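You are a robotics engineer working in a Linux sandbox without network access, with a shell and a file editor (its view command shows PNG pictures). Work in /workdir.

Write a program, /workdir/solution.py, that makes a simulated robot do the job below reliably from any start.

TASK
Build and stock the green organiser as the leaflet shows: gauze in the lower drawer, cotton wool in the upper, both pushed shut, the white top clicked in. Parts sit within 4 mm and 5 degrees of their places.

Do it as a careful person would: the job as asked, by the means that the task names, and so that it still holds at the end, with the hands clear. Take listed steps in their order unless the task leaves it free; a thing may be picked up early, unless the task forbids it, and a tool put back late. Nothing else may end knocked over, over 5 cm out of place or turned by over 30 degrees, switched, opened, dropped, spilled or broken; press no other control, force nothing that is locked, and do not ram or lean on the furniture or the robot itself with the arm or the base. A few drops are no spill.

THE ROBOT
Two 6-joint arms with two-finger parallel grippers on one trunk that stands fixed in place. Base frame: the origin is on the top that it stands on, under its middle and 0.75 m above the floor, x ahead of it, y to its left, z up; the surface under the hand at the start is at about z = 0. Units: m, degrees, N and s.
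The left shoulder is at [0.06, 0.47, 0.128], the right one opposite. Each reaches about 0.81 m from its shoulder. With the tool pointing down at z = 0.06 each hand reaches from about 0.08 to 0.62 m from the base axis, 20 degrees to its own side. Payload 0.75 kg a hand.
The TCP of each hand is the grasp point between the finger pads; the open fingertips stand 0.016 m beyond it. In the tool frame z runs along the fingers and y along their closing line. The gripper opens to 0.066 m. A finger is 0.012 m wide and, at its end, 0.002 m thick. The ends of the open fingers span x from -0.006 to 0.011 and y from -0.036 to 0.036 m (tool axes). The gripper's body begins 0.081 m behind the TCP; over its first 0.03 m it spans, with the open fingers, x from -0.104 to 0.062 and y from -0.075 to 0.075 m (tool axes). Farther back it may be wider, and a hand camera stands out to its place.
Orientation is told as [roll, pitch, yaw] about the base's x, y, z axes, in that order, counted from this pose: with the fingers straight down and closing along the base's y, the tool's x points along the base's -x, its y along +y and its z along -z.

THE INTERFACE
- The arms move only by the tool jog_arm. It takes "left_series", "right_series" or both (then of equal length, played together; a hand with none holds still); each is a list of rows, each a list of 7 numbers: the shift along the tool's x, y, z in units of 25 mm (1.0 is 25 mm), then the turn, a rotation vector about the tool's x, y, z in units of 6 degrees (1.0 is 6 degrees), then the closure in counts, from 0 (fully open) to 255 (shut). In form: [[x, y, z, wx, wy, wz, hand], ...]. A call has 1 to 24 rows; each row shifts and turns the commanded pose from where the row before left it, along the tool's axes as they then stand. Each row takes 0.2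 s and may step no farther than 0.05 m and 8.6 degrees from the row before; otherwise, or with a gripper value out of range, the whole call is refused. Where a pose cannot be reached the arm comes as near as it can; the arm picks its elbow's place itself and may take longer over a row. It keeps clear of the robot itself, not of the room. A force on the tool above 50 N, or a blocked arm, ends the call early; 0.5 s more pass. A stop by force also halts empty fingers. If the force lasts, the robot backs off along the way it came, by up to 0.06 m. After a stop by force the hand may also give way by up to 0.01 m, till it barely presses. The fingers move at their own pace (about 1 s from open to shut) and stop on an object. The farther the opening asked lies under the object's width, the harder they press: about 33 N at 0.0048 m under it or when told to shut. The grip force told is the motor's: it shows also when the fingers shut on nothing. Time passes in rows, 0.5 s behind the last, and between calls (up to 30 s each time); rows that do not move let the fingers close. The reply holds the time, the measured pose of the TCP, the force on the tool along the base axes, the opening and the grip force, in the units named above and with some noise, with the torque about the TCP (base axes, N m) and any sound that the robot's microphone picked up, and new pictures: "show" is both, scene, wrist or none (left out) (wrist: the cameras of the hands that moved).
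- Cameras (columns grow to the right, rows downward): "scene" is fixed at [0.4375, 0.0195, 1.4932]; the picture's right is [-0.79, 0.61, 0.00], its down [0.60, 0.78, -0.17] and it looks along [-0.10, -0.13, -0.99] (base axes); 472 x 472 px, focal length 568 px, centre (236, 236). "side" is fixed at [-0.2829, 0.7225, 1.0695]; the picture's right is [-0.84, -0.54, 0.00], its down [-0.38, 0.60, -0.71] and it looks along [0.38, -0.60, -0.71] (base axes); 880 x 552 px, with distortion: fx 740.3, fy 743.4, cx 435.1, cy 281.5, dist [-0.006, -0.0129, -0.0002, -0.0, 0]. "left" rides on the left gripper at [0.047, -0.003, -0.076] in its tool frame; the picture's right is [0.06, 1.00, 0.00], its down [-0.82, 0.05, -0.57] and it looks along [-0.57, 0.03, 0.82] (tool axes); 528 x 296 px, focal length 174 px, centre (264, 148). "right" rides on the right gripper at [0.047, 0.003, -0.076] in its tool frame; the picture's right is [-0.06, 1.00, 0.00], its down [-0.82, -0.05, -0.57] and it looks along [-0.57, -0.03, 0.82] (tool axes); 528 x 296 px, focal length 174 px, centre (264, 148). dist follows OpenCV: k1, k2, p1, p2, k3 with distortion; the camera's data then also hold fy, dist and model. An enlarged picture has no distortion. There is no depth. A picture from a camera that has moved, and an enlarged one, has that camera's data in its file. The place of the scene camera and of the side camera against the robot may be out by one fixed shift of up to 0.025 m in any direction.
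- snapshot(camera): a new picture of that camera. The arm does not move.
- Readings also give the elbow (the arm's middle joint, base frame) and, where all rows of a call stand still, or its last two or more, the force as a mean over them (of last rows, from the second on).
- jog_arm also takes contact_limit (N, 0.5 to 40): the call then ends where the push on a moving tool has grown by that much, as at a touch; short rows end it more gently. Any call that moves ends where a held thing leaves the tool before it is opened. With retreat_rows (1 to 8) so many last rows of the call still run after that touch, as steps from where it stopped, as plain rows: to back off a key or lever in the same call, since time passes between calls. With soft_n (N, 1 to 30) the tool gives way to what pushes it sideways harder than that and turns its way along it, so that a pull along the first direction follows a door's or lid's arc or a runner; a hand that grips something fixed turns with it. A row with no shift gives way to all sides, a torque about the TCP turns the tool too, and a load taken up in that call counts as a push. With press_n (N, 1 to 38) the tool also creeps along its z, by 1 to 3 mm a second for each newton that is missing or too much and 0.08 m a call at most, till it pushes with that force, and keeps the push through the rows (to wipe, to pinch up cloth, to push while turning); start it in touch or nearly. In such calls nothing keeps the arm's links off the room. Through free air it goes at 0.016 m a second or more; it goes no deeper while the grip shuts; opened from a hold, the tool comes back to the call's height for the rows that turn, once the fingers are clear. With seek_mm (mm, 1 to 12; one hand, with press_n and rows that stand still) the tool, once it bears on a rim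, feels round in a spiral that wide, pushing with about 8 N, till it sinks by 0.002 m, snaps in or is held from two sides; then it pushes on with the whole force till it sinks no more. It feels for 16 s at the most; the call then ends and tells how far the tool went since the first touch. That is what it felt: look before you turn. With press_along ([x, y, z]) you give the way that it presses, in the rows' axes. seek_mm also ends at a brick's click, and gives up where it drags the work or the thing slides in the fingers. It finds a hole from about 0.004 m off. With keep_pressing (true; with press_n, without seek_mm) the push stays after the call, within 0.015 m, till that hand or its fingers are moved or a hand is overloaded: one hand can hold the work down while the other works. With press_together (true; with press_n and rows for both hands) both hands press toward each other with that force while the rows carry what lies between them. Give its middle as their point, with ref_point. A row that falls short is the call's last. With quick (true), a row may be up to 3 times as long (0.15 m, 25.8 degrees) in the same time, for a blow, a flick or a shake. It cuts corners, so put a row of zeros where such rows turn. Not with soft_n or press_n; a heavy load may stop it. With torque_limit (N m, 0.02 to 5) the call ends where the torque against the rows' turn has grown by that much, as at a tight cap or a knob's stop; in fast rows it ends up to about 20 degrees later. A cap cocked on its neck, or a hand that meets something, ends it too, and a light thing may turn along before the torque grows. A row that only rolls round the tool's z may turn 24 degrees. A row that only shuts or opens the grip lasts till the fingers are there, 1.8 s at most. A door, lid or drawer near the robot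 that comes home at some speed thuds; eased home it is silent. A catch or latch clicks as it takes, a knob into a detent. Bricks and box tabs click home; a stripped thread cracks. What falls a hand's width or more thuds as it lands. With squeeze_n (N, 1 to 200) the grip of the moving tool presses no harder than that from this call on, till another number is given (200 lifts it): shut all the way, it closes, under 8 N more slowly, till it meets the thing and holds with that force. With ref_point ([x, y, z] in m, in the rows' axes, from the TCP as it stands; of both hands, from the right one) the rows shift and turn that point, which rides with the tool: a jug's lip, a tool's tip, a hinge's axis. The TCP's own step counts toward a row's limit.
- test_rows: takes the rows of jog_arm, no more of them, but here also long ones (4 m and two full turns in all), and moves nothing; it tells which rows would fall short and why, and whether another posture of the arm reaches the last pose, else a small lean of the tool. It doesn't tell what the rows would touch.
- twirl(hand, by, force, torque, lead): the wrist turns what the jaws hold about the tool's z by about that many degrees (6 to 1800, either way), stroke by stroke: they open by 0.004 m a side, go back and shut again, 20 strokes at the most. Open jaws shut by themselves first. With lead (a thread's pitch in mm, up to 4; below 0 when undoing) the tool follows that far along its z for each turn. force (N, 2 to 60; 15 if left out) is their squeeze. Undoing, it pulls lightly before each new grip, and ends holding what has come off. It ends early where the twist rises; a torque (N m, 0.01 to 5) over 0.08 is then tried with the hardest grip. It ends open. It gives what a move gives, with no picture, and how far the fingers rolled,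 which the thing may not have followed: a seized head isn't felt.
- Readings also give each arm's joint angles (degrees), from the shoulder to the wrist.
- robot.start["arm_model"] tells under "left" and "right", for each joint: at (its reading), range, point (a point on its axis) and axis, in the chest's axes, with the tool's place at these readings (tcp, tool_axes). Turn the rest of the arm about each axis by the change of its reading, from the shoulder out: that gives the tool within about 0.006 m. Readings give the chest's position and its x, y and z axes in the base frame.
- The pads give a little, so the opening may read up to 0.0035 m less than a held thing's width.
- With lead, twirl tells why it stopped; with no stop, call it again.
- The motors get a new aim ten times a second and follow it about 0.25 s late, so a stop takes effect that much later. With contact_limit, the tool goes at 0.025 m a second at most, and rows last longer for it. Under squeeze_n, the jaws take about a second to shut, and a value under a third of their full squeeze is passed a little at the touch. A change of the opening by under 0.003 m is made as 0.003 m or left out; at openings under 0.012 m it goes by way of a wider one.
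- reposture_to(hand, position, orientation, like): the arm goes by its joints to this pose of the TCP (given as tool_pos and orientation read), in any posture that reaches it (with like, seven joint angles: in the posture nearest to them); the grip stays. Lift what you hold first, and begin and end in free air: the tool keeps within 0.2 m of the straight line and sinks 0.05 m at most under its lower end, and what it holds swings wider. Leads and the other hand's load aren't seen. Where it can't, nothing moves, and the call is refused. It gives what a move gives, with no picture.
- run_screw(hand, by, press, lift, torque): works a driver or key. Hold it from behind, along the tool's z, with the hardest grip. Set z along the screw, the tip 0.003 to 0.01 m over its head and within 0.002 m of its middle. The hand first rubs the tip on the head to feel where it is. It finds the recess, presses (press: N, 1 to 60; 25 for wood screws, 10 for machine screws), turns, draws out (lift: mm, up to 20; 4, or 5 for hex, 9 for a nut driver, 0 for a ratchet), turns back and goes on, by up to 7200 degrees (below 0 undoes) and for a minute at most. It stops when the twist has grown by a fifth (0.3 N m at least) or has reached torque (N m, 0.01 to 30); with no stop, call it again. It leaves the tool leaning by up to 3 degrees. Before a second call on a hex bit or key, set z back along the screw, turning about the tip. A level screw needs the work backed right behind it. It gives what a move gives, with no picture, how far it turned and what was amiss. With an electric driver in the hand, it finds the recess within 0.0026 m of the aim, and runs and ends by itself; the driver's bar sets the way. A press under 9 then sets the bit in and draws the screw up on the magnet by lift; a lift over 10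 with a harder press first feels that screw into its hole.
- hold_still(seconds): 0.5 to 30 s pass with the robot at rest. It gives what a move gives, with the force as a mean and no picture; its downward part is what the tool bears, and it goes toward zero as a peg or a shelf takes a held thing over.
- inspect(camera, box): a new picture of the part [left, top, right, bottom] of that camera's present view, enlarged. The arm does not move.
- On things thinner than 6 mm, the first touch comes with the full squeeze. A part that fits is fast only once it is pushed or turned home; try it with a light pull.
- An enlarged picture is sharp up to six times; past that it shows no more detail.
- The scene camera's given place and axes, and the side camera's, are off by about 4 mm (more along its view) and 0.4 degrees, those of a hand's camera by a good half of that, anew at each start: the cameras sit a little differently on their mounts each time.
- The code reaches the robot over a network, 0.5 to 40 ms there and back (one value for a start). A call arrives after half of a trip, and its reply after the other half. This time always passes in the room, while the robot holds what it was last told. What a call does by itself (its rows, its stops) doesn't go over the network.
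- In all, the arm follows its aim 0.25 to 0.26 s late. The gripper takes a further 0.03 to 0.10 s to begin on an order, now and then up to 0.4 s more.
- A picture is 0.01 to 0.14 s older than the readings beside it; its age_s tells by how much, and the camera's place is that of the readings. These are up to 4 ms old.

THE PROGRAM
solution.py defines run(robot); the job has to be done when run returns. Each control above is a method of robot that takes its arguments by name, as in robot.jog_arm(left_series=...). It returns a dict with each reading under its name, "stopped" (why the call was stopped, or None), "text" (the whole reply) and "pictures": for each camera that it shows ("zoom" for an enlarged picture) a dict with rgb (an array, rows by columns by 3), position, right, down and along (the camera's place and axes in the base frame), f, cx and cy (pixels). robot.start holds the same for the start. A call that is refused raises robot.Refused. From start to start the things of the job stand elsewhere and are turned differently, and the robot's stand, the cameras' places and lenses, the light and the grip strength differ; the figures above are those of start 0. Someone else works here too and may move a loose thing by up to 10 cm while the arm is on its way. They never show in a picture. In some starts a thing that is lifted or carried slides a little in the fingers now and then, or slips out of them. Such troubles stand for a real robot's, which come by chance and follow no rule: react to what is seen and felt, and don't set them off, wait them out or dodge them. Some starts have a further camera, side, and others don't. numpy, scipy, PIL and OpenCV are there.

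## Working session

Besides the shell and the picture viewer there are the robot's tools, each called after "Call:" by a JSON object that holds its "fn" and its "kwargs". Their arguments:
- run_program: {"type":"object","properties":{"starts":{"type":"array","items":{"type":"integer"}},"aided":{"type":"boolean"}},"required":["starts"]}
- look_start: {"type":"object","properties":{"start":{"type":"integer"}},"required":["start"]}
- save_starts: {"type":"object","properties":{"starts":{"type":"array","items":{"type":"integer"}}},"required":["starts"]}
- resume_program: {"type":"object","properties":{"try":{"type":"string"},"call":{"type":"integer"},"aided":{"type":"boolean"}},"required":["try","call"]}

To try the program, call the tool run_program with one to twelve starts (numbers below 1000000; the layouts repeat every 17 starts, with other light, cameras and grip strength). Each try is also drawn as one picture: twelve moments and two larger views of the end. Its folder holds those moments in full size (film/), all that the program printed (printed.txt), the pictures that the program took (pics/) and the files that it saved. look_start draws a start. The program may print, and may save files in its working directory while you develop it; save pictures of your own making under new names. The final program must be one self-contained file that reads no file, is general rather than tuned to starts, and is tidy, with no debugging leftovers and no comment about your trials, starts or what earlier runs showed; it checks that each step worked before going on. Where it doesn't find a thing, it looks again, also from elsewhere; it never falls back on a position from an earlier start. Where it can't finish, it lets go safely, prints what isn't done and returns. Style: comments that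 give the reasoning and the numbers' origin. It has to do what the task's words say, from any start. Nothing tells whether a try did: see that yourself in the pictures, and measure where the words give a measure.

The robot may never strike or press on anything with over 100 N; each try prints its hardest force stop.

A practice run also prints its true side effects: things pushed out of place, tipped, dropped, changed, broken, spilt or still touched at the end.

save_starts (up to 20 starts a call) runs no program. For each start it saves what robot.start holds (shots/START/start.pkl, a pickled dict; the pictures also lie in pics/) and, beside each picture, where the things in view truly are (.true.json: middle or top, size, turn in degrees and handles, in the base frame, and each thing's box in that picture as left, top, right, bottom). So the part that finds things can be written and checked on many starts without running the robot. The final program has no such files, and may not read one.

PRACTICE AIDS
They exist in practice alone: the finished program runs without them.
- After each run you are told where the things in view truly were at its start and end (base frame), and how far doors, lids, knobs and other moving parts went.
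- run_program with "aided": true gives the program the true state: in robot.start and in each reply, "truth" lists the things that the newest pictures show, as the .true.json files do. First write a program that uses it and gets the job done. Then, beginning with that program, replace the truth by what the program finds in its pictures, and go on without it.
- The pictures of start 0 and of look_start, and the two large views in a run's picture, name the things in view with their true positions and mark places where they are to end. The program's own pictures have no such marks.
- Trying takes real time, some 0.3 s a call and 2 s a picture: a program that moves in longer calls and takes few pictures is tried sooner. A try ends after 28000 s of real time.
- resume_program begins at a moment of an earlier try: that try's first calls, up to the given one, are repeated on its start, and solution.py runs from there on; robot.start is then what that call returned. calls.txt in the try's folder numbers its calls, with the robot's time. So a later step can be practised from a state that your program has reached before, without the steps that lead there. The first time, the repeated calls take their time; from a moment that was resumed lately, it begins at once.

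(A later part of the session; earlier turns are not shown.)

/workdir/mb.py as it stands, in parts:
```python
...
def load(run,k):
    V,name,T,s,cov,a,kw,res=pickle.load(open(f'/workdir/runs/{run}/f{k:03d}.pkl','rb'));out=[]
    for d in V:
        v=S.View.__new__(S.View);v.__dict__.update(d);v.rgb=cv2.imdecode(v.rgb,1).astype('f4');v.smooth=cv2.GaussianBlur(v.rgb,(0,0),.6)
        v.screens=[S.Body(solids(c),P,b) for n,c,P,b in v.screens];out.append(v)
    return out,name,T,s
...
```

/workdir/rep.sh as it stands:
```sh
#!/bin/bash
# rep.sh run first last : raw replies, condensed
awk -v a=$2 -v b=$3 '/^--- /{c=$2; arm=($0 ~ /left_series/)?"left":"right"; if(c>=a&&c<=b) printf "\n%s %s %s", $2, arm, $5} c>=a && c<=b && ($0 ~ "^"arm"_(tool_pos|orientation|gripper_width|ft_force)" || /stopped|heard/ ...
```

View /workdir/v/a.png

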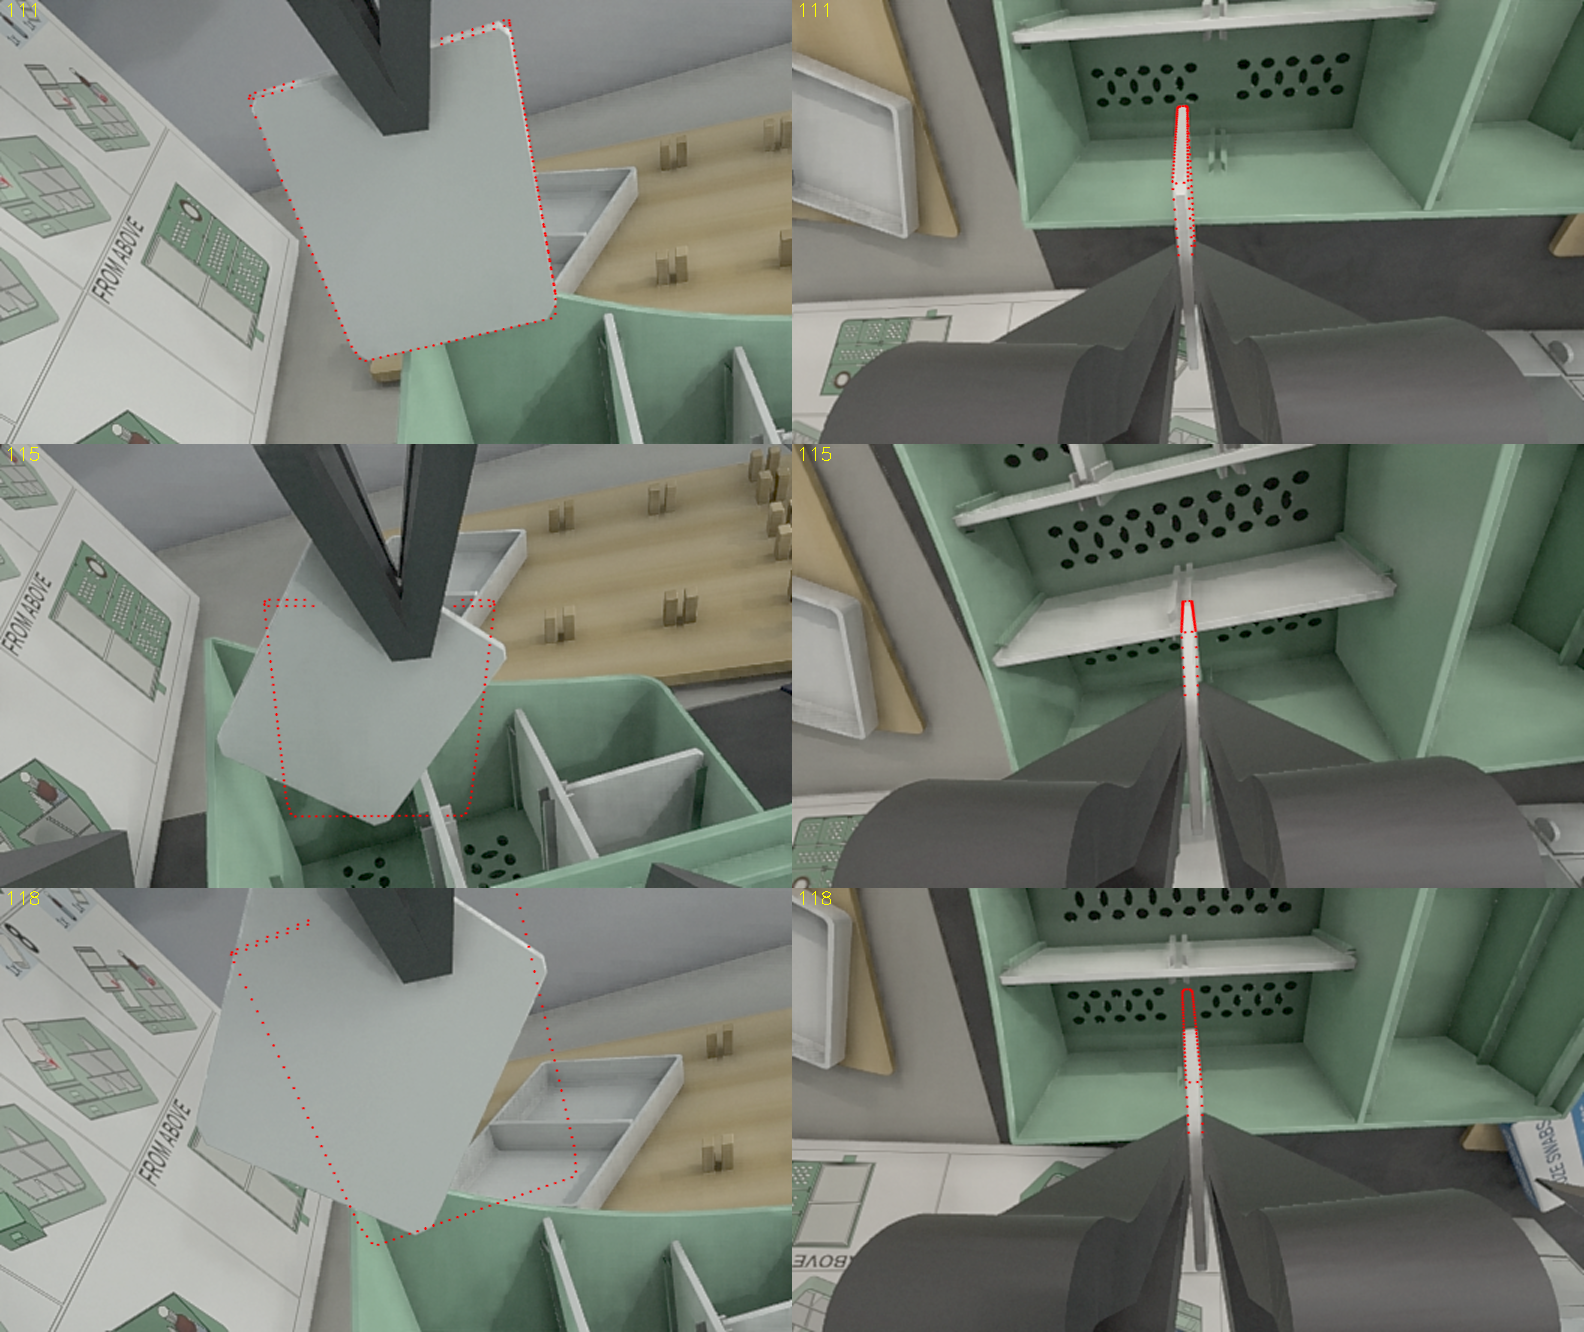

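```bash
cd /workdir && cat src/g_arm.py
```

```text
# --------------------------------------------------------------------------------------
# Moving an arm. Postures and poses are the true ones, that is, the readings plus the joints' offsets.
# --------------------------------------------------------------------------------------

ROW_TIME, MAX_ROWS = 0.2, 23   # a call's 24th row is kept for settling
ROW_UNITS = np.repeat([25 * MM, 6 * DEG], 3)
FULL_OPENING = 66 * MM
EMPTY = 0.7 * MM         # the thinnest wall reads more than twice this in the grip
FRICTION = np.array([0.12, 0.62, 0.45, 0.03, 0.2, 0.2]) * DEG   # how far each joint trails its aim
STIFFNESS = np.array([43, 265, 227, 78, 37, 10])                # N m per radian by which a joint is held off its aim
SCATTER = 0.12 * DEG     # a joint sticks and slips, so each of its moves ends about this far off
FREE = 14 * MM           # room kept on the way through open air
BACK = shift(z=-35 * MM)   # along the tool: takes the fingertips off what they held


@dataclass
class Hand:
    opening: float = FULL_OPENING
    load: Thing = None
    grip: np.ndarray = None       # the load's pose in the tool frame
    source: list = None           # the tool's poses at which the load had been lifted and gripped


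class Arm:
    def __init__(self, bench, name):
        self.bench, self.name = bench, name
        start = bench.robot.start
        self.chain = Chain(start["arm_model"][name], np.array(start["chest position"]))
        self.hand, self.closure = Hand(), 0
        self.offsets = np.zeros(6)
        self.take_readings(start)
        self.given_mount = inverse(self.read_tool) @ given_camera(start["pictures"][name])
        self.mount = self.given_mount
        self.berth = 15 * MM      # till the offsets are known
        self.forget_command()

    def take_readings(self, reply):
        roll, pitch, yaw = np.radians(reply[self.name + "_orientation"])
        self.read_tool = pose(reply[self.name + "_tool_pos"], rot(EZ * yaw) @ rot(EY * pitch) @ rot(EX * roll)) @ DOWN
        self.hand.opening = max(reply[self.name + "_gripper_width"], 0.0)
        load = self.hand.load
        if load and self.hand.opening < EMPTY:
            self.hand.load = None
            self.bench.lose(load)
        elif load:
            load.pose = self.tool @ self.hand.grip

    def forget_command(self):
        """At the start and after a stop, the robot's aim is about where the tool is."""
        self.command, self.droop = self.read_tool, np.zeros(6)

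    @property
    def joints(self):
        return self.chain.joints(self.read_tool) + self.offsets

    @property
    def tool(self):
        return self.chain.tool(self.joints)

    @property
    def other(self):
        return next(arm for arm in self.bench.arms if arm is not self)

    def strain(self, q):
        return strain(q - self.offsets)

    # ---- room

    def parts(self, postures, hand):
        upper, fore, tool = self.chain.frames(np.atleast_2d(postures))
        parts = [(UPPER_ARM, upper), (FOREARM, fore), (OUTRIGGER, tool), (PALM, tool), (fingers(round(hand.opening / MM)), tool)]
        return parts + ([(hand.load.solids, tool @ hand.grip)] if hand.load else [])

    def bodies(self, postures=None, hand=None, berth=0.0):
        parts = self.parts(self.joints if postures is None else postures, hand or Hand(self.hand.opening))
        return [Body(solids, T, berth + self.berth) for solids, poses in parts for T in poses]

    def obstacles(self):
        return self.bench.bodies() + self.other.bodies(berth=6 * MM)

    def clearance(self, postures, hand, obstacles, enough=FREE):
        """For each posture, the least room around the arm and its load, up to `enough`."""
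        parts = self.parts(postures, hand)
        least = FOREARM.gaps(OUTRIGGER, inverse(parts[1][1]) @ parts[2][1], 1 * MM) + enough - 1 * MM
        for body in obstacles:
            if body is not hand.load:
                back, berth = inverse(body.pose), math.hypot(body.berth, self.berth)
                for solids, poses in parts[1:] if body.solids is PEDESTAL else parts:
                    least = np.minimum(least, body.solids.gaps(solids, back @ poses, enough + berth) - berth)
        return least

    def is_free(self, postures, obstacles, hand=None):
        return self.clearance(postures, hand or self.hand, obstacles) > FREE - 0.1 * MM

    # ---- rows

    def jog(self, rows, **options):
        reply = self.bench.call("jog_arm", **{self.name + "_series": rows}, **options)
        if reply["stopped"]:
            self.forget_command()
        return reply

    def follow(self, postures, in_air=True, may_stop=True):
        """One row for each posture and one to settle. Each joint's aim leads it by its friction and droop."""
        start, here, side, rows = self.joints, self.joints, np.zeros(6), []
        trust = np.where(np.abs(postures[-1] - here) > 4 * DEG, 0.7, 0.3)
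        for q in (*postures, postures[-1]):
            moves = np.abs(q - here) > 0.04 * DEG
            here, side = np.where(moves, q, here), np.where(moves, np.sign(q - here), side)
            aim = self.chain.tool(here - self.offsets + self.droop + side * FRICTION)
            step = numbers(inverse(self.command) @ aim)
            step /= max(1, norm(step[:3]) / (49 * MM), norm(step[3:]) / (8.4 * DEG))   # the longest row allowed
            rows.append([*map(float, step / ROW_UNITS), self.closure])
            self.command = self.command @ small(step)
        reply = self.jog(rows)
        if reply["stopped"] and may_stop:
            self.back_off([start, *postures])
            raise Setback(f"the {self.name} arm was {reply['stopped']}")
        if in_air:
            self.droop += trust * np.abs(side) * np.clip(here - self.joints, -1.5 * DEG, 1.5 * DEG)
        return reply

    def back_off(self, postures):
        """Goes back the way it came, and from now on keeps farther from the furniture that was near."""
        here = self.joints
        for body in self.bench.fixtures[1:]:
            body.berth += 5 * MM * (not self.is_free(here, [body])[0])
        self.follow(postures[max(sweep(postures, here).argmin() - 1, 0)::-1], in_air=False, may_stop=False)

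    def swing(self, goal):
        """Straight through joint space, easing in and out."""
        start = self.joints
        tools = self.chain.tool(np.linspace(start, goal, 11))
        pace = np.max([np.divide(gap(a, b), (34 * MM, 6 * DEG)) for a, b in zip(tools, tools[1:])]) * 10
        calls = math.ceil(pace / (MAX_ROWS - 3) + 1e-9)
        for end in np.linspace(start, goal, calls + 1)[1:]:
            rows = np.arange(math.ceil(pace / calls) + 2)
            speed = np.minimum(np.minimum(rows + 1, rows[::-1] + 1), 3)
            self.follow(self.joints + np.outer(np.cumsum(speed) / speed.sum(), end - self.joints))

    def line(self, start, goal, step, turn_step=4 * DEG):
        distance, angle = gap(start, goal)
        count = max(1, math.ceil(max(distance / step, angle / turn_step)))
        return self.chain.joints(np.array([between(start, goal, (k + 1) / count) for k in range(count)]))

    def glide(self, *goals, speed=0.06, in_air=True):
        """The tool goes along straight lines."""
        postures = np.vstack([self.line(a, b, speed * ROW_TIME) for a, b in zip((self.tool, *goals), goals)])
        for part in np.array_split(postures, math.ceil(len(postures) / MAX_ROWS)):
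            self.follow(part, in_air)

    def steer(self, goal, points, gauge):
        """Corrects till the points (tool frame) are where the goal has them, by as few joints as will do.
        The gauge is a matrix that turns a miss into parts of what is allowed."""
        def misses(q):
            return ((apply(goal, points) - apply(self.chain.tool(q), points)) @ gauge).ravel()

        for _ in range(8):
            here, miss = self.joints, misses(self.joints)
            if np.abs(miss).max() < 1:
                return
            if sweep(here, self.chain.joints(goal)) > 12 * MM:
                self.glide(goal)
                continue
            rates = np.transpose([(miss - misses(here + 1e-4 * axis)) / 1e-4 for axis in np.eye(6)])
            choices = []
            for used in itertools.product((1, 0), repeat=6):
                change = np.linalg.lstsq(rates * used, miss, rcond=1e-3)[0]
                choices.append((norm(miss - rates @ change) ** 2 + norm(rates * used * SCATTER) ** 2, change))
            change = min(choices, key=lambda choice: choice[0])[1]
            if not change.any():
                return
            self.follow([here + change])

    def press(self, force):
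        """Leans the fingertips on what they touch and eases off again. Each joint's aim is moved by just
        what gives its share of the force, so that nothing is pushed sideways."""
        here = self.joints
        tips = apply_each(self.chain.tool(here + 1e-4 * np.eye(6)), TIP * EZ[None])[:, 0]
        torques = (tips - apply(self.tool, TIP * EZ)) @ force / 1e-4
        return self.follow(here + np.outer(np.r_[0.1:1:8j, 1, 1, 1:0:5j], torques / STIFFNESS), in_air=False)

    @contextmanager
    def venture(self):
        """Whatever is done within, a setback brings the tool straight back to where it is now."""
        start = self.tool
        try:
            yield
        except Setback:
            self.glide(start, speed=0.03, in_air=False)
            raise

    def set_opening(self, opening, **options):
        closure = round(255 * (1 - min(opening / FULL_OPENING, 1)))
        if closure != self.closure:
            self.closure = closure
            self.jog([[0.0] * 6 + [closure]], **options)

    def back_out(self, opening):
        self.hand.load = None
        self.set_opening(opening)
        self.glide(self.chain.eased(self.tool @ BACK), in_air=False)

    # ---- routes

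    def stations(self, count):
        """Random easy postures with the hand above the clutter."""
        random = self.bench.random
        places = self.chain.shoulder * (1, 1, 0) + random.uniform((-0.16, -0.5, CLUTTER + 0.04), (0.44, 0.5, 0.38), (count, 3))
        q = self.chain.joints(np.array([pose(p, rot(np.r_[random.normal(0, 0.35, 2), 0]) @ rot(EZ * random.uniform(-4, 4))) @ DOWN
                                        for p in places]))
        return q[self.strain(q) < 1]

    def travel(self, goal):
        if sweep(goal, self.joints) > 2 * MM:
            for q in Router(self, goal).route():
                self.swing(q)

    def travel_to_any(self, postures, reserved=()):
        """Goes to the first of the postures that is free, also of the reserved bodies, and within reach."""
        obstacles = self.obstacles() + list(reserved)
        free = (q for q in postures if self.strain(q) < np.inf and self.is_free(q, obstacles)[0])
        for q in itertools.islice(free, 3):
            try:
                return self.travel(q)
            except Setback:
                continue
        raise Setback(f"no free place for the {self.name} arm")

    def give_way(self, reserved):
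        """Leaves the reserved bodies' space, if it can with 50 mm to spare."""
        if not self.is_free(self.joints, reserved)[0]:
            stations = self.stations(800)
            room = self.clearance(stations, self.hand, reserved, 50 * MM)
            self.travel_to_any(stations[np.argsort(sweep(stations, self.joints) - 10 * room)], reserved)

    def viewpoints(self, target, distances, slants, count=800):
        """Postures that put the target into the upper half of the picture, which the fingers leave clear."""
        random = self.bench.random
        tools = [pose(target) @ turn(EZ, random.uniform(-math.pi, math.pi)) @ turn(EY, random.uniform(*slants) * DEG)
                 @ shift(z=random.uniform(*distances)) @ DOWN @ turn(EZ, random.uniform(-math.pi, math.pi))
                 @ turn(EX, -18 * DEG) @ inverse(self.mount) for _ in range(count)]
        q = self.chain.joints(np.array(tools))
        return q[self.strain(q) < 1]


class Router:
    """Finds postures for an arm to swing through; if it can, over the clutter, which may have been moved."""

    STEP = 12 * MM

    def __init__(self, arm, goal):
        self.arm, self.ends, obstacles = arm, np.array([arm.joints, goal]), arm.obstacles()
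        # What the arm seems to be in already is reckoned apart, or that would excuse it from clearing the rest.
        entered = [body for body in obstacles if arm.clearance(arm.joints, arm.hand, [body])[0] < 0]
        self.groups = [(group, arm.clearance(self.ends, arm.hand, group).clip((-np.inf, 0)) - 1.5 * MM)
                       for group in ([body for body in obstacles if body not in entered], *zip(entered))]
        self.growth, self.plenty = 0.06, FREE - 0.1 * MM

    def roomy(self, q):
        """Near a tight end, less room will do."""
        gain = self.growth * sweep(q[:, None], self.ends)
        return np.all([self.arm.clearance(q, self.arm.hand, group) >= (rooms + gain).min(1).clip(max=self.plenty)
                       for group, rooms in self.groups], axis=0)

    def passes(self, a, b):
        q = np.linspace(a, b, 3 + int(sweep(a, b) / self.STEP))
        return all(self.roomy(q[k::3]).all() for k in range(3))

    def raised(self, q):
        arm = self.arm
        lowest = min(apply(poses[0], solids.corners)[:, 2].min() for solids, poses in arm.parts(q, arm.hand)[2:])
        for rise in np.arange(arm.bench.table + CLUTTER + FREE - lowest, 10 * MM, -30 * MM):
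            higher = arm.chain.joints(shift(z=rise) @ arm.chain.tool(q))
            if arm.strain(higher) < np.inf and self.passes(q, higher):
                return [q, higher]
        return [q]

    def targets(self, routes):
        """Postures anywhere, and around the ends of the routes."""
        arm, random = self.arm, self.arm.bench.random
        tips = np.array([routes[k][-1] for k in random.integers(len(routes), size=30)])
        nudges = np.array([pose(step) for step in random.normal(0, 0.07, (len(tips), 3))])
        q = np.vstack([arm.stations(30), arm.chain.joints(nudges @ arm.chain.tool(tips)),
                       tips + random.normal(0, 20 * DEG, tips.shape) * random.integers(2, size=tips.shape)])
        return q[arm.strain(q) < np.inf]

    def grow(self, routes, targets):
        """Adds to the routes the nearest one's extension toward each target, as far as there is room. Returns these."""
        tips = np.array([route[-1] for route in routes])
        nearest = sweep(targets[:, None], tips).argmin(1)
        ends, going = tips[nearest], np.arange(len(targets))
        while len(going):
            parts = (np.arange(4) * self.STEP / (sweep(targets[going], ends[going])[:, None] + 1e-9)).clip(max=1)
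            q = ends[going, None] + parts[..., None] * (targets - ends)[going, None]
            steps = self.roomy(q[:, 1:].reshape(-1, 6)).reshape(-1, 3).cumprod(1).sum(1)
            ends[going] = q[np.arange(len(q)), steps]
            going = going[(steps == 3) & (parts[:, 3] < 1)]
        longer = [routes[k] + [end] for k, end in zip(nearest, ends)]
        routes += [route for route in longer if sweep(*route[-2:]) > MM]
        return longer

    def shortened(self, route):
        short, rest = route[:1], route[1:]
        while rest:
            k = next((k for k in range(len(rest) - 1, 0, -1) if self.passes(short[-1], rest[k])), 0)
            short, rest = short + [rest[k]], rest[k + 1:]
        return short

    def route(self):
        if sweep(*self.ends) < 0.1 and self.passes(*self.ends):
            return self.ends[1:]
        out, home = map(self.raised, self.ends)
        if self.passes(out[-1], home[-1]):
            return out[1:] + home[::-1]
        # Two trees of routes grow from the ends by turns, till they meet. Each round settles for less room.
        trees = [out, out[:1]], [home, home[:1]]
        for k, (self.growth, self.plenty) in enumerate(np.linspace((self.growth, self.plenty), (0, -0.7 * self.arm.berth), 40)):
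            grown = self.grow(trees[k % 2], self.targets(trees[k % 2]))
            answers = self.grow(trees[1 - k % 2], np.array([route[-1] for route in grown]))
            whole = [(a + b[-2::-1])[::(-1) ** k] for a, b in zip(grown, answers) if sweep(a[-1], b[-1]) < MM]
            if whole:
                return self.shortened(min(whole, key=lambda route: sweep(route[1:], route[:-1]).sum()))[1:]
        raise Setback(f"no free way for the {self.arm.name} arm")
```

```bash
cd /workdir && ./rep.sh 027_start167 316 332 | cut -c1-260 | head -40; grep -n "measure" runs/027_start167/printed.txt | sed -n '1,40p' | cut -c1-260 | awk '{print}' | sed 's/cam \[[^]]*\]//' | tail -24
```

```text
316 right 2)] | [0.2013, -0.4909, 0.074] | [3.1, -4.6, -108.4] | [0.7, 0.6, 4.9] | 0.0279
317 right 2)] | [0.2013, -0.4909, 0.074] | [3.1, -4.6, -108.4] | [-1.1, 0.5, 5.5] | 0.0279
318 right 2)] | [0.2013, -0.4909, 0.074] | [3.1, -4.6, -108.4] | [-0.5, 0.3, 4.6] | 0.0279
319 right 2)] | [0.2013, -0.4909, 0.074] | [3.1, -4.6, -108.4] | [0.4, 0.9, 5.1] | 0.0279
320 right 1), | [0.2016, -0.4916, 0.0735] | [3.2, -4.3, -108.6] | [-0.8, -1.4, 0.8] | 0.0017
321 right 5)] | [0.2036, -0.4907, 0.1056] | [3.6, -4.4, -107.9] | [2.5, -0.7, -9.6] | 0.0017
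322 left 5)] | [0.3535, -0.0754, 0.2189] | [34.6, 59.4, 124.7] | [0.5, -1.7, -5.4] | 0.0659
323 left 16)] | [0.1251, -0.0185, 0.342] | [-26.6, 39.0, 19.6] | [0.5, -2.0, -5.6] | 0.0659
324 right 4)] | [0.2058, -0.4851, 0.1053] | [2.5, -4.9, -108.8] | [-3.0, -1.9, -2.8] | 0.0017
325 right 21)] | [0.4397, -0.1988, 0.1762] | [-2.0, -4.9, -6.7] | [-9.9, -7.9, -3.2] | 0.0017
326 left 18)] | [0.4402, -0.0508, 0.1622] | [-36.6, 71.0, 53.7] | [-1.8, 2.4, 3.5] | 0.0659
331 right 5)] | [0.4485, -0.2023, 0.1667] | [1.2, -10.4, -7.7] | [7.5, 2.9, 29.3] | 0.0021
332 right 5)] | [0.4277, -0.2009, 0.1203] | [-2.4, -3.9, -6.2] | [0.5, 0.4, 3.1] | 0.0017

133:[ 583s c202] measure [ 20.46 -49.97  50.06  -0.24   0.37 -89.27]  ERR [-0.11  0.43 -0.9 ] yaw -0.3 tilt 0 z [0.053, 0.096] shell [0.381, -0.142, 0.053] -92.0 4.0s
137:[ 595s c209] measure [ 19.34 -48.79  31.15  -0.08   0.06 -91.16]  ERR [0.64 0.77 0.12] yaw -1.2 tilt 0 z [0.033, 0.075] shell [0.381, -0.142, 0.053] -92.0 7.1s
140:[ 603s c216] measure [ 19.6  -48.8    6.18  -0.2    0.37 -89.61]  ERR [0.01 0.69 3.73] yaw -0.6 tilt 0 z [0.003, 0.045] shell [0.381, -0.142, 0.053] -92.0 2.6s
147:[ 636s c232] measure [ 20.56 -48.76 118.62  -0.25   0.23 -89.74]  ERR [ 0.2  -1.6   2.56] yaw -0.7 tilt 0 z [0.123, 0.165] shell [0.381, -0.14, 0.053] -93.0 1.5s
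151:[ 643s c237] measure [ 19.41 -49.12  74.38  -0.11   0.07 -89.73]  ERR [-1.19  0.02 -0.2 ] yaw -0.7 tilt 0 z [0.079, 0.121] shell [0.381, -0.14, 0.053] -93.0 4.2s
155:[ 650s c242] measure [ 19.08 -48.93  51.98   0.08   0.05 -89.84]  ERR [-0.6   0.24 -0.87] yaw -0.8 tilt 0 z [0.056, 0.098] shell [0.381, -0.14, 0.053] -93.0 5.1s
159:[ 658s c248] measure [ 20.14 -48.83  30.93  -0.3    0.3  -90.48]  ERR [-0.32  0.32 -1.12] yaw -0.5 tilt 0 z [0.034, 0.076] shell [0.381, -0.14, 0.053] -93.0 3.9s
162:[ 666s c255] measure [ 19.87 -48.66   2.35  -0.31  -0.05 -89.96]  ERR [ 0.37 -0.36 -0.32] yaw -1.0 tilt 0 z [0.003, 0.045] shell [0.38, -0.141, 0.053] -93.0 2.3s
171:[ 711s c277] measure [ 67.36 -48.65 115.03  -1.04  -0.54  89.92]  ERR [ 0.08 -0.93 -3.24] yaw -1.1 tilt 1 z [0.124, 0.167] shell [0.38, -0.141, 0.053] -93.0 1.6s
174:[ 719s c282] measure [ 69.6  -50.08  77.88  -0.32  -0.4   90.07]  ERR [ 0.61 -1.68 -0.5 ] yaw -0.9 tilt 0 z [0.083, 0.125] shell [0.38, -0.141, 0.053] -93.0 5.0s
177:[ 723s c287] measure [ 68.96 -48.78  49.92   0.06   0.1   89.99]  ERR [ 0.19 -1.28 -1.05] yaw -1.0 tilt 0 z [0.054, 0.096] shell [0.38, -0.141, 0.053] -93.0 2.8s
180:[ 729s c292] measure [ 69.1  -48.79  29.21   0.42  -0.31  90.15]  ERR [ 0.33 -1.48 -0.94] yaw -0.8 tilt 0 z [0.032, 0.075] shell [0.38, -0.141, 0.053] -93.0 3.2s
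183:[ 736s c299] measure [ 68.45 -48.25   2.34  -0.26  -0.29  90.06]  ERR [ 0.37  0.53 -0.34] yaw 0.1 tilt 0 z [0.003, 0.045] shell [0.38, -0.141, 0.053] -92.0 2.8s
193:[ 793s c330] measure [ 54.3   59.66 104.39  -2.48  -2.96  89.67]  ERR [-0.36 -0.1  -0.08] yaw 0.7 tilt 4 z [0.11, 0.174] shell [0.38, -0.141, 0.053] -92.0 2.8s
198:[ 824s c342] measure [42.76 23.16 67.2  -0.92 -2.43 81.53]  ERR [ -0.29 -11.25 -10.35] yaw -1.4 tilt 43 z [0.071, 0.155] shell [0.402, -0.15, 0.053] -85.0 16.9s
205:[ 847s c351] measure [ 41.57  38.31 112.58  -1.7    0.7   89.97]  ERR [  1.75 -12.22 -10.38] yaw -0.0 tilt 42 z [0.119, 0.203] shell [0.402, -0.15, 0.053] -85.0 9.3s
209:[ 873s c363] measure [43.5  36.91 72.24  2.89 -1.99 86.75]  ERR [  1.1  -10.92 -12.05] yaw 0.8 tilt 45 z [0.078, 0.162] shell [0.412, -0.152, 0.055] -82.0 11.4s
214:[ 896s c369] measure [44.75 33.69 70.94  0.49 -0.47 90.17]  ERR [  1.74 -15.88 -12.38] yaw 1.2 tilt 41 z [0.077, 0.161] shell [0.419, -0.151, 0.063] -82.0 18.5s
221:[ 923s c378] measure [ 38.97  40.52 110.52  -2.06   3.43  86.73]  ERR [  0.86 -13.52 -10.6 ] yaw 0.8 tilt 40 z [0.117, 0.201] shell [0.421, -0.155, 0.053] -79.0 10.9s
226:[ 956s c386] measure [45.3  36.69 67.27  2.05 -0.58 90.79]  ERR [  1.61 -14.17 -16.27] yaw 1.8 tilt 44 z [0.077, 0.161] shell [0.428, -0.153, 0.062] -79.0 24.9s
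231:[ 988s c398] measure [40.05 28.46 75.02 -2.49  2.06 81.93]  ERR [ -0.36 -15.41 -11.1 ] yaw -0.1 tilt 42 z [0.08, 0.164] shell [0.44, -0.16, 0.053] -72.0 18.3s
238:[1013s c405] measure [ 39.72  44.4  123.17   0.28   0.69  90.19]  ERR [  1.67 -13.33 -11.17] yaw 1.2 tilt 45 z [0.131, 0.215] shell [0.44, -0.16, 0.053] -72.0 11.2s
243:[1042s c411] measure [45.24 37.33 66.36  1.39 -1.   90.63]  ERR [  2.17 -11.7  -15.22] yaw 1.6 tilt 46 z [0.076, 0.159] shell [0.448, -0.157, 0.062] -72.0 24.1s
248:[1069s c418] measure [43.48 36.37 74.99  0.93 -0.58 86.84]  ERR [  0.69 -13.69 -12.1 ] yaw -0.2 tilt 45 z [0.081, 0.165] shell [0.455, -0.156, 0.055] -70.0 20.5s
```

```bash
cd /workdir && python3 -c "
import pickle, numpy as np
np.set_printoptions(precision=2, suppress=True, linewidth=220)
D=np.pi/180
for m in pickle.load(open('runs/027_start167/moves.pkl','rb')):
    if 305<=m['call']<=333 and m['arm']=='right':
        print(m['call'], 'goal', m['path'][-1]/D, 'miss', (m['path'][-1]-m['q1'])/D, 'droop', m['droop']/D)
"; grep -A14 -- '--- 317' runs/027_start167/replies.txt | cut -c1-300
```

```text
308 goal [ -0.06 -40.04 148.84  -6.9   68.94 105.27] miss [-0.48 -0.06 -0.31 -0.37  0.2  -0.44] droop [ 0.93  0.14 -0.07 -0.39 -0.19  1.19]
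310 goal [  2.65 -40.17 149.06  -8.86  68.91 108.6 ] miss [-0.07  0.51 -0.06 -0.28  0.09 -0.46] droop [ 0.79  0.12 -0.29 -0.5  -0.05  1.06]
311 goal [ -1.22 -35.16 153.66  -7.68  59.59 105.49] miss [-1.6   1.76  1.33  0.42 -3.15 -1.26] droop [ 0.77  0.27 -0.29 -0.58 -0.05  0.92]
312 goal [ -1.22 -35.16 153.66  -7.68  59.59 105.49] miss [-1.47  1.78  1.32  0.42 -3.15 -1.23] droop [ 0.32  1.32  0.64 -0.46 -1.1   0.54]
313 goal [ -1.22 -35.16 153.66  -7.68  59.59 105.49] miss [-1.31  1.63  1.25  0.42 -2.92 -1.09] droop [-0.13  1.77  1.04 -0.33 -1.55  0.17]
314 goal [ -1.22 -35.16 153.66  -7.68  59.59 105.49] miss [-1.31  1.62  1.23  0.43 -2.89 -1.09] droop [-0.52  2.22  1.41 -0.2  -2.   -0.16]
315 goal [ -1.22 -35.16 153.66  -7.68  59.59 105.49] miss [-1.31  1.62  1.23  0.43 -2.89 -1.09] droop [-0.91  2.67  1.78 -0.08 -2.45 -0.48]
316 goal [ -1.22 -35.16 153.66  -7.68  59.59 105.49] miss [-1.31  1.62  1.23  0.43 -2.89 -1.09] droop [-1.3   3.12  2.15  0.05 -2.9  -0.81]
317 goal [ -1.22 -35.16 153.66  -7.68  59.59 105.49] miss [-1.31  1.62  1.23  0.43 -2.89 -1.09] droop [-1.7   3.57  2.52  0.18 -3.35 -1.14]
318 goal [ -1.22 -35.16 153.66  -7.68  59.59 105.49] miss [-1.31  1.62  1.23  0.43 -2.89 -1.09] droop [-2.09  4.02  2.89  0.31 -3.8  -1.47]
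319 goal [ -1.22 -35.16 153.66  -7.68  59.59 105.49] miss [-1.31  1.62  1.23  0.43 -2.89 -1.09] droop [-2.48  4.47  3.26  0.43 -4.25 -1.79]
321 goal [ -0.57 -39.63 148.58  -7.4   68.89 105.03] miss [-0.67  0.41  1.03  0.3  -1.11 -0.17] droop [-2.87  4.92  3.63  0.56 -4.7  -2.12]
324 goal [  1.61 -38.36 147.31  -7.7   70.13 107.89] miss [-0.99 -0.07  0.57  0.21 -0.46 -0.82] droop [-2.87  5.04  3.94  0.65 -5.48 -2.17]
325 goal [39.66 16.38 74.94 -4.08 84.2  42.11] miss [ 0.99 -4.24  2.94  2.92 -0.68  0.78] droop [-3.17  5.02  3.94  0.65 -5.48 -2.42]
331 goal [39.39 18.37 81.86 -4.42 75.24 42.37] miss [ 1.03  0.88  2.84  4.41  0.3  -0.38] droop [-2.47  3.97  4.99  1.1  -5.96 -1.88]
332 goal [39.39 18.37 81.86 -4.42 75.24 42.37] miss [ 0.2  -2.34 -0.77  2.3   0.05  0.23] droop [-2.17  4.24  6.04  1.55 -5.74 -1.99]
333 goal [39.39 18.37 81.86 -4.42 75.24 42.37] miss [ 0.07 -2.6   0.15  1.43 -0.22 -0.22] droop [-2.11  3.79  5.81  2.6  -5.73 -1.92]
--- 317 jog_arm [('right_series', 2)]
time: 529.4
left_tool_pos: [0.3545, -0.0751, 0.1746]
left_orientation: [33.3, 59.8, 123.9]
left_ft_force: [0.1, -0.4, 4.5]
left_ft_torque: [0.07, 0.05, -0.38]
left_gripper_width: 0.0659
left_grip_force: 0.0
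left_joint angles: [50.0, 28.2, 0.0, 82.4, 75.5, 40.0, 104.7]
left_elbow: [0.1847, 0.3208, 0.364]
right_tool_pos: [0.2013, -0.4909, 0.074]
right_orientation: [3.1, -4.6, -108.4]
right_ft_force: [-1.1, 0.5, 5.5]
right_ft_torque: [-0.03, 0.26, -0.01]
right_gripper_width: 0.0279
```

```bash
cd /workdir && sed -n '/^class Fit/,$p' src/d_vision.py; cat src/e_body.py
```

```text
class Fit:
    pose: np.ndarray
    scale: float
    match: float = 0.0            # share of the expected edges that a picture shows; of several, the worst
    support: float = 0.0          # weighted number of edge points found, likewise
    covariance: np.ndarray = None
    evidence: float = -np.inf     # support beyond what chance gives, less a price for straying from the belief
    drift: np.ndarray = None      # shift, turn and growth from the belief, for one view after another
    view: View = None             # the first of the views

    @property
    def is_sound(self):
        return self.match > 0.42 and self.support > 12

    def beats(self, other):
        return self.evidence > 1.2 * other.evidence + 5

    def weakest_match(self, shape):
        """The match in the direction where it is worst. If a long thing has been shifted
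        lengthwise, its sides still match, but its ends do not."""
        offers = self.view and edge_offers(self.view, shape, self.pose, self.scale, 3)
        if not offers:
            return 0.0
        place, merit, weight, _ = offers
        normals = self.view.edges(shape, self.pose, self.scale)[2]
        met = (merit * np.exp(-0.5 * (place / 1.5) ** 2)).max(1)
        return eigh((normals.T * weight * met) @ normals + np.eye(2), (normals.T * weight) @ normals + 2 * np.eye(2))[0][0]


def drift_to(thing, T):
    return np.r_[numbers(inverse(thing.pose) @ T), 0]


def fit_edges(views, thing, covariance, drift, reach=6, seeds=24):
    """Refines a thing's drift, believed to be none with that covariance, till its edges meet the pictures'.

    Thin walls give double edges and so false minima; several seeds are annealed side by side.
    """
    fit = failure = Fit(thing.pose, thing.scale, covariance=covariance, drift=0 * drift)
    random = np.random.default_rng(0)
    # Neighbouring points err alike, so their pull is reckoned as that of points 1.5 px in doubt.
    stiffness = inverse(covariance) * 1.5 ** 2
    for span, count in ((reach, seeds), (max(3, reach / 2), seeds // 2 + 1), (2, 1)):
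        offers = [edge_offers(view, thing.shape, thing.pose @ small(d), thing.scale * (1 + d[6]), span)
                  for view, d in zip(views, drift.reshape(-1, 7))]
        if None in offers:
            return failure
        places, merits, weights, motions = zip(*offers)
        place, merit, weight, motion = *map(np.concatenate, (places, merits, weights)), block_diag(*motions)
        seed_spread = inverse((motion.T * weight) @ motion / weight.sum() * 16 / span ** 2 + stiffness / 2)
        steps = random.standard_normal((count, len(drift))) @ np.linalg.cholesky((seed_spread + seed_spread.T) / 2).T
        steps[0] = 0
        for blur in np.geomspace(span / 2.5, 0.6, 8):
            miss = place - (steps @ motion.T)[..., None]
            share = merit * np.exp(-0.5 * np.minimum((miss / blur) ** 2, 60))
            met = share.max(-1)
            share *= (weight / (share.sum(-1) + 0.15))[..., None]
            normal = (motion.T * share.sum(-1)[:, None]) @ motion + stiffness
            pull = (share * miss).sum(-1) @ motion - (drift + steps) @ stiffness
            steps += np.linalg.solve(normal, pull[..., None])[..., 0]
        evidence = (met - CHANCE) @ weight - 0.3 * np.einsum("si,ij,sj->s", drift + steps, stiffness, drift + steps)
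        best = np.argmax(evidence)
        drift = np.ravel([[*numbers(small(d) @ small(step)), d[6] + step[6]] for d, step in zip(drift.reshape(-1, 7), steps[best].reshape(-1, 7))])
        supports = block_diag(*weights) @ met[best]
        fit = Fit(thing.pose @ small(drift), thing.scale * (1 + drift[6]), min(supports / list(map(sum, weights))), min(supports),
                  inverse(normal[best]) * 1.5 ** 2, evidence[best], drift, views[0])
    return fit


def edge_maps(view, blur):
    """How near each pixel lies to an edge of each of eight directions, less the clutter there."""
    log = np.log(view.smooth + 20)   # makes edges equally strong in dim and in bright light
    dx, dy = (cv2.Sobel(log, cv2.CV_32F, *order, scale=1 / 8) for order in ((1, 0), (0, 1)))
    xx, yy, xy = ((a * b).mean(-1) for a, b in ((dx, dx), (dy, dy), (dx, dy)))
    angle = 0.5 * np.arctan2(2 * xy, xx - yy)
    merit = (xx + yy) / (xx + yy + 0.04 ** 2)
    maps = np.dstack([cv2.GaussianBlur(merit * np.cos(angle - k * math.pi / 8) ** 16, (0, 0), blur) for k in range(8)])
    return (maps - 0.7 * maps.mean(-1, keepdims=True)) * max(blur, 1)


def direction_of(normals):
    return np.round(np.arctan2(normals[..., 1], normals[..., 0]) * 8 / math.pi).astype(int) % 8


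def search_edges(view, shape, variants, scale, reach, depths, keep=4):
    """Poses that are worth refining: the outline of each variant of the pose, at several
    relative distances, is slid over the picture by up to `reach` px."""
    pad = reach + 60
    maps = np.pad(edge_maps(view, 1.6), ((pad, pad), (pad, pad), (0, 0)))
    steps = np.arange(-reach, reach + 1, 2)
    slides = ((steps[:, None] * maps.shape[1] + steps) * 8).ravel()
    typical = variants[len(variants) // 2]
    index = view.edges(shape, typical, scale)[0]
    index = index[shape.weight[index] > 0.5]
    if len(index) < 8:
        return []
    index = index[np.linspace(0, len(index) - 1, min(len(index), 400)).astype(int)]
    middle, eye = apply(typical, shape.points[index].mean(0) * scale), view.camera[:3, 3]
    found = []
    for variant, depth in itertools.product(variants, depths):
        T = pose((middle - eye) * (depth - 1)) @ variant
        points = apply(T, shape.points[index] * scale)
        pixels = view.pixels(points)
        tangents = view.pixels(points + MM * shape.along[index] @ T[:3, :3].T) - pixels
        columns, rows = (np.clip(pixels.round(), -59, view.size + 58).astype(int) + pad).T
        cells = (rows * maps.shape[1] + columns) * 8 + direction_of(tangents[:, ::-1] * (1, -1))
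        score = maps.ravel()[slides[:, None] + cells].mean(1).reshape(len(steps), -1)
        score *= 1 - 0.15 * np.add.outer(steps ** 2, steps ** 2) / reach ** 2   # along a straight edge, all slides do alike
        peaks = np.argwhere((score == ndimage.maximum_filter(score, 3)) & (score >= 0.85 * score.max()))
        found += [(score[r, c], T, np.array([steps[c], steps[r]])) for r, c in peaks]
    chosen = []
    for _, T, slide in sorted(found, key=lambda item: -item[0]):
        if len(chosen) < keep and all(norm(slide - other) > 4 for _, other in chosen):
            chosen.append((T, slide))
    poses = []
    for T, slide in chosen:
        old, new = unit(view.rays([view.pixels(middle), view.pixels(middle) + slide]))
        poses.append(pose(eye, rot(np.cross(old, new))) @ pose(-eye) @ T)
    return poses


def locate(view, thing, covariance, reach=0, variants=None, depths=(1,)):
    """Fits a thing near where it is believed to be; with `reach` (px) its outline is searched for first."""
    view = view.without(thing)
    stray = thing.shape.roughness * view.f / norm(thing.centre - view.camera[:3, 3])
    if stray > 1:
        view, reach = view.shrunk(stray), round(reach / stray)
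    starts = [thing.pose]
    if reach:
        starts += search_edges(view, thing.shape, variants or [thing.pose], thing.scale, reach, depths)
    best = max((fit_edges([view], thing, covariance, drift_to(thing, start)) for start in starts), key=lambda fit: fit.evidence)
    return fit_edges([view], thing, covariance, best.drift, 4)


def triangulate(views, thing, covariance, *search):
    """Fits a thing to each of two views and to both at once. Returns the best fit and the part of the drift that it tells."""
    halves, both = (slice(7), slice(7, 14)), [view.without(thing) for view in views]
    singles = [locate(view, thing, covariance[half, half], *search) for view, half in zip(views, halves)]
    joint = [fit_edges(both, thing, covariance, np.concatenate([fit.drift for fit in singles]), 4)]
    if joint[0].match < 0.65:
        # One view alone is easily wrong about the distance.
        for (view, half, fit), farther in itertools.product(zip(views, halves, singles), (-0.04, -0.02, 0, 0.02, 0.04)):
            drift = drift_to(thing, pose(farther * (thing.centre - view.camera[:3, 3])) @ fit.pose)
            joint.append(fit_edges(both, thing, covariance, covariance[:, half] @ np.linalg.solve(covariance[half, half], drift), seeds=12))
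    return max([*zip(singles, halves), *zip(joint, itertools.repeat(slice(14)))], key=lambda item: (item[0].is_sound, item[0].evidence))


# --------------------------------------------------------------------------------------
# The robot's body. Joints: waist, shoulder, elbow, forearm roll, wrist pitch, wrist spin.
# --------------------------------------------------------------------------------------

def hinge(axis, angles, offset=(0, 0, 0)):
    """Poses shifted by `offset` and then turned about y or z by each of the angles."""
    i, j = {"y": (2, 0), "z": (0, 1)}[axis]
    T = np.tile(pose(offset), (*np.shape(angles), 1, 1))
    T[..., i, i] = T[..., j, j] = np.cos(angles)
    T[..., j, i] = np.sin(angles)
    T[..., i, j] = -T[..., j, i]
    return T


class Chain:
    """An arm's kinematics, with the lengths taken from the robot's own description.
    Its methods work on single poses and on arrays of them."""

    def __init__(self, model, chest):
        points = np.array(model["point"])
        self.shoulder = points[1] + chest
        upper = points[3] - points[1]
        ahead = np.cross(model["axis"][1], EZ)
        self.upper = norm(upper)
        self.crank = math.atan2(upper @ ahead, upper[2]) - model["at"][1] * DEG   # the upper arm is L-shaped
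        self.fore = norm(points[5] - points[3])
        self.hand = norm(model["tcp"] - points[5])

    def frames(self, q):
        """Poses of the upper arm, the forearm and the tool; z runs along each."""
        q = np.moveaxis(np.asarray(q, float), -1, 0)
        upper = hinge("z", q[0], self.shoulder) @ hinge("y", q[1])
        fore = upper @ hinge("y", q[2], self.upper * np.array([math.sin(self.crank), 0, math.cos(self.crank)]))
        tool = fore @ hinge("z", q[3], self.fore * EZ) @ hinge("y", q[4]) @ hinge("z", q[5], self.hand * EZ)
        return upper, fore, tool

    def tool(self, q):
        return self.frames(q)[2]

    def joints(self, T):
        """The elbow-up solution for a tool pose. Out of reach, the elbow comes out straight."""
        x, y, z = np.moveaxis(T[..., :3, 3] - self.hand * T[..., :3, 2] - self.shoulder, -1, 0)
        out = np.hypot(x, y)
        cosine = (out ** 2 + z ** 2 - self.upper ** 2 - self.fore ** 2) / (2 * self.upper * self.fore)
        bend = np.arccos(np.clip(cosine, -1, 1))
        lean = np.arctan2(out, z) - np.arctan2(self.fore * np.sin(bend), self.upper + self.fore * np.cos(bend))
        waist = np.arctan2(y, x)
        rest = np.swapaxes(hinge("z", waist) @ hinge("y", lean + bend), -1, -2) @ T
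        return np.stack([waist, lean - self.crank, bend + self.crank, np.arctan2(rest[..., 1, 2], rest[..., 0, 2]),
                         np.arccos(np.clip(rest[..., 2, 2], -1, 1)), np.arctan2(rest[..., 2, 1], -rest[..., 2, 0])], -1)

    def eased(self, T):
        """The pose, leaned about the TCP by up to 8 degrees if that is needed to keep the elbow bent."""
        wrist = T[:3, 3] - self.hand * T[:3, 2] - self.shoulder
        excess = norm(wrist) - 0.975 * (self.upper + self.fore)
        if excess < 0:
            return T
        axis = np.cross(T[:3, 2], unit(wrist))
        return pose(T[:3, 3], rot(unit(axis) * min(excess / self.hand / norm(axis), 8 * DEG)) @ T[:3, :3])


# The links as solids (mm, in the frames that Chain.frames gives), measured from enlarged pictures.
# The bulge at the elbow was measured by touch; it takes more room than pictures show.
UPPER_ARM = solids_mm(box((-20, 20), (-52, 52), (-20, 60)), box((-10, 10), (-20, 20), (60, 300)), box((28, 72), (-48, 48), (280, 320)),
                      np.vstack([ring(r, side * y, 12) for r, y in ((39, 43), (29, 65), (9, 76)) for side in (-1, 1)])[:, [0, 2, 1]] + (28, 0, 300))
FOREARM = solids_mm(box((-18, 18), (-55, 55), (-15, 50)), box((-12, 12), (-22, 22), (50, 200)),
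                    np.vstack([ring(47, 200, 8), ring(47, 255, 8)]), np.vstack([ring(35, 255, 8), ring(35, 320, 8)]))
OUTRIGGER = solids_mm(box((-118, -62), (-27, 27), (-145, -95)), box((-62, -42), (-27, 27), (-140, -118)))
PALM = solids_mm(box((-38, 20), (-76, 76), (-108, -78)), box((20, 62), (-14, 14), (-104, -72)),
                 box((-42, 20), (-25, 25), (-135, -108)), box((-30, 30), (-25, 25), (-215, -135)))
PEDESTAL = solids_mm(np.vstack([ring(105, -140, 8), ring(105, -50, 8)]), np.vstack([ring(65, -50, 8), ring(65, 25, 8)]))
MAST = solids_mm(np.vstack([ring(58, -10, 12), ring(58, 60, 12), ring(45, 125, 12) - (8, 0, 0)]),
                 np.vstack([ring(35, 125, 8) - (14, 0, 0), ring(35, 580, 8) - (170, 0, 0)]))
TIP = 16 * MM            # the fingertips stand this far beyond the TCP


@lru_cache(maxsize=None)
def fingers(opening_mm):
    blade = np.vstack([box((-6, 6), (0, 2.4), (TIP / MM,)), box((-22, 22), (0, 24), (-40,))])
    root = np.array([(x, y, z) for x, z in ((22, -40), (33, -56), (33, -62), (25, -85), (-38, -85), (-22, -40)) for y in (0, 24)])
    return solids_mm(*[(part + (0, opening_mm / 2, 0)) * (1, side, 1) for part in (blade, root) for side in (-1, 1)])


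# Postures that are used, in degrees: a little inside the joints' ranges, and away from where a small step of
# the tool takes a large one of the joints. That is the straight elbow, the straight wrist and the wrist
# above the shoulder, which is told by a seventh number: the shoulder's angle plus half the elbow's.
LOWEST, HIGHEST = np.array([[-170, -95, 32, -168, 14, -168, 14], [170, 67, 165, 168, 123, 168, 180]]) * DEG
EASE = np.array([20, 12, 35, 40, 30, 25, 10]) * DEG


def strain(q):
    """0 for easy postures, rising toward the ends of the ranges, infinite beyond them."""
    q = np.concatenate([q, q[..., 1:2] + q[..., 2:3] / 2], -1)
    room = np.minimum(q - LOWEST, HIGHEST - q) / EASE
    return np.where(room.min(-1) < 0, np.inf, (np.clip(1 - room, 0, 1) ** 2).sum(-1))


def sweep(a, b):
    """About how far the parts of the arm travel between two postures (m)."""
    return np.linalg.norm((np.asarray(a) - b) * (0.55, 0.55, 0.4, 0.22, 0.22, 0.12), axis=-1)
```

```bash
cd /workdir && awk '/^--- 311 /,/^--- 313 /' runs/027_start167/replies.txt | grep -v '^left' | cut -c1-400; cat runs/02[3-7]_start*/replies.txt | grep -v -E '^(left_|right_|time|chest|---)' | sed 's/[0-9.-]\+/N/g' | cut -c1-200 | sort | uniq -c | sort -rn | head -20
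```

```text
--- 311 jog_arm [('right_series', 5)]
time: 525.1
right_tool_pos: [0.2012, -0.4902, 0.0748]
right_orientation: [3.1, -4.6, -108.3]
right_ft_force: [-1.1, 0.3, 5.1]
right_ft_torque: [-0.06, 0.28, 0.01]
right_gripper_width: 0.0279
right_grip_force: 0.0
right_joint angles: [-0.7, -37.4, 0.0, 152.8, -6.0, 63.1, 110.1]
right_elbow: [-0.0751, -0.4679, 0.4031]
right hand out of reach, approached as far as the arm can: row 4 (row 4: the arm would meet the robot's body; short by 0.009 m and 0.0 degrees)
right joints allow a turn about the tool's z of: [60.0, -30.0]
chest position: [-0.0001, 0.0, 0.1278]
chest axes: [[1.0, 0.0, 0.0], [0.0, 1.0, 0.0], [0.0, 0.0, 1.0]]
--- 312 jog_arm [('right_series', 2)]
time: 525.8
right_tool_pos: [0.2011, -0.4905, 0.0748]
right_orientation: [3.1, -4.6, -108.4]
right_ft_force: [0.9, 0.8, 5.1]
right_ft_torque: [-0.08, 0.29, -0.03]
right_gripper_width: 0.0279
right_grip_force: 0.1
right_joint angles: [-0.8, -37.4, 0.0, 152.8, -6.0, 63.1, 110.1]
right_elbow: [-0.0751, -0.4679, 0.4031]
right hand out of reach, approached as far as the arm can: row 1 (row 1: the arm would meet the robot's body; short by 0.007 m and 1.0 degrees)
right joints allow a turn about the tool's z of: [60.0, -30.0]
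chest position: [-0.0001, 0.0, 0.1278]
chest axes: [[1.0, 0.0, 0.0], [0.0, 1.0, 0.0], [0.0, 0.0, 1.0]]
--- 313 jog_arm [('right_series', 2)]
  10190 right joints allow a turn about the tool's z of: [N, N]
   5868 left joints allow a turn about the tool's z of: [N, N]
    403 hardest press of base, trunk or arm so far: N N
     65 stops so far: N, the hardest at N N
     33 heard: snap
      9 right hand out of reach, approached as far as the arm can: row N (row N: the arm would meet the robot's body; short by N m and N degrees)
      7 the right forearm leant on something, up to N N
      3 stopped in row N (right hand): the held thing left the tool; the commanded pose is now the measured one
      3 stopped in row N (left hand): the held thing left the tool; the commanded pose is now the measured one
      3 stopped in row N (left hand): the force on the tool passed its limit at N N (the readings are from after the stop); the commanded pose is now the measured one
      1 heard: thud
      1 heard: pop
```

```bash
cd /workdir && cat > an55.py <<'EOF'
import pickle, numpy as np, glob, sys
np.set_printoptions(precision=1, suppress=True, linewidth=220)
D=np.pi/180
alld=[]
for r in sorted(sum([glob.glob(f'runs/{p}_start*') for p in sys.argv[1:]], [])):
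    try: M=pickle.load(open(r+'/moves.pkl','rb'))
    except Exception: continue
    for arm in ('left','right'):
        ms=[m for m in M if m['arm']==arm]
        d=np.array([m['droop'] for m in ms])/D
        alld.append(d)
        k=np.abs(d).max(1).argmax()
        if np.abs(d).max()>2.5: print(r[5:],arm,'max droop',d[k],'call',ms[k]['call'],'q',ms[k]['q0']/D, 'median', np.median(d,0))
d=np.vstack(alld)
for p in (0.1,1,5,50,95,99,99.9): print(p,np.percentile(d,p,axis=0))
EOF
python3 an55.py 025 026 027
```

```text
027_start166 left max droop [-0.1  0.8 -3.   0.4  0.7 -1.2] call 664 q [-36.   49.2  37.2 -48.1  68.3 -97.4] median [ 0.1  0.1 -0.7  0.   0.4  0.2]
027_start167 right max droop [-2.1  0.4  8.6  3.8 -6.6 -2.2] call 379 q [33.8 28.1 58.4  1.7 90.7 24.4] median [ 0.1  0.1  0.   0.2 -0.4 -0. ]
0.1 [-2.2 -2.  -1.9 -1.6 -6.4 -2.4]
1 [-0.7 -1.5 -1.3 -1.2 -0.9 -1.1]
5 [-0.4 -1.1 -0.8 -0.9 -0.6 -0.6]
50 [-0.  -0.4 -0.2  0.1 -0.1 -0. ]
95 [0.3 0.3 0.7 0.8 0.4 0.5]
99 [0.5 0.8 1.3 1.2 0.7 0.8]
99.9 [0.8 3.3 7.5 3.9 1.  1.1]
```

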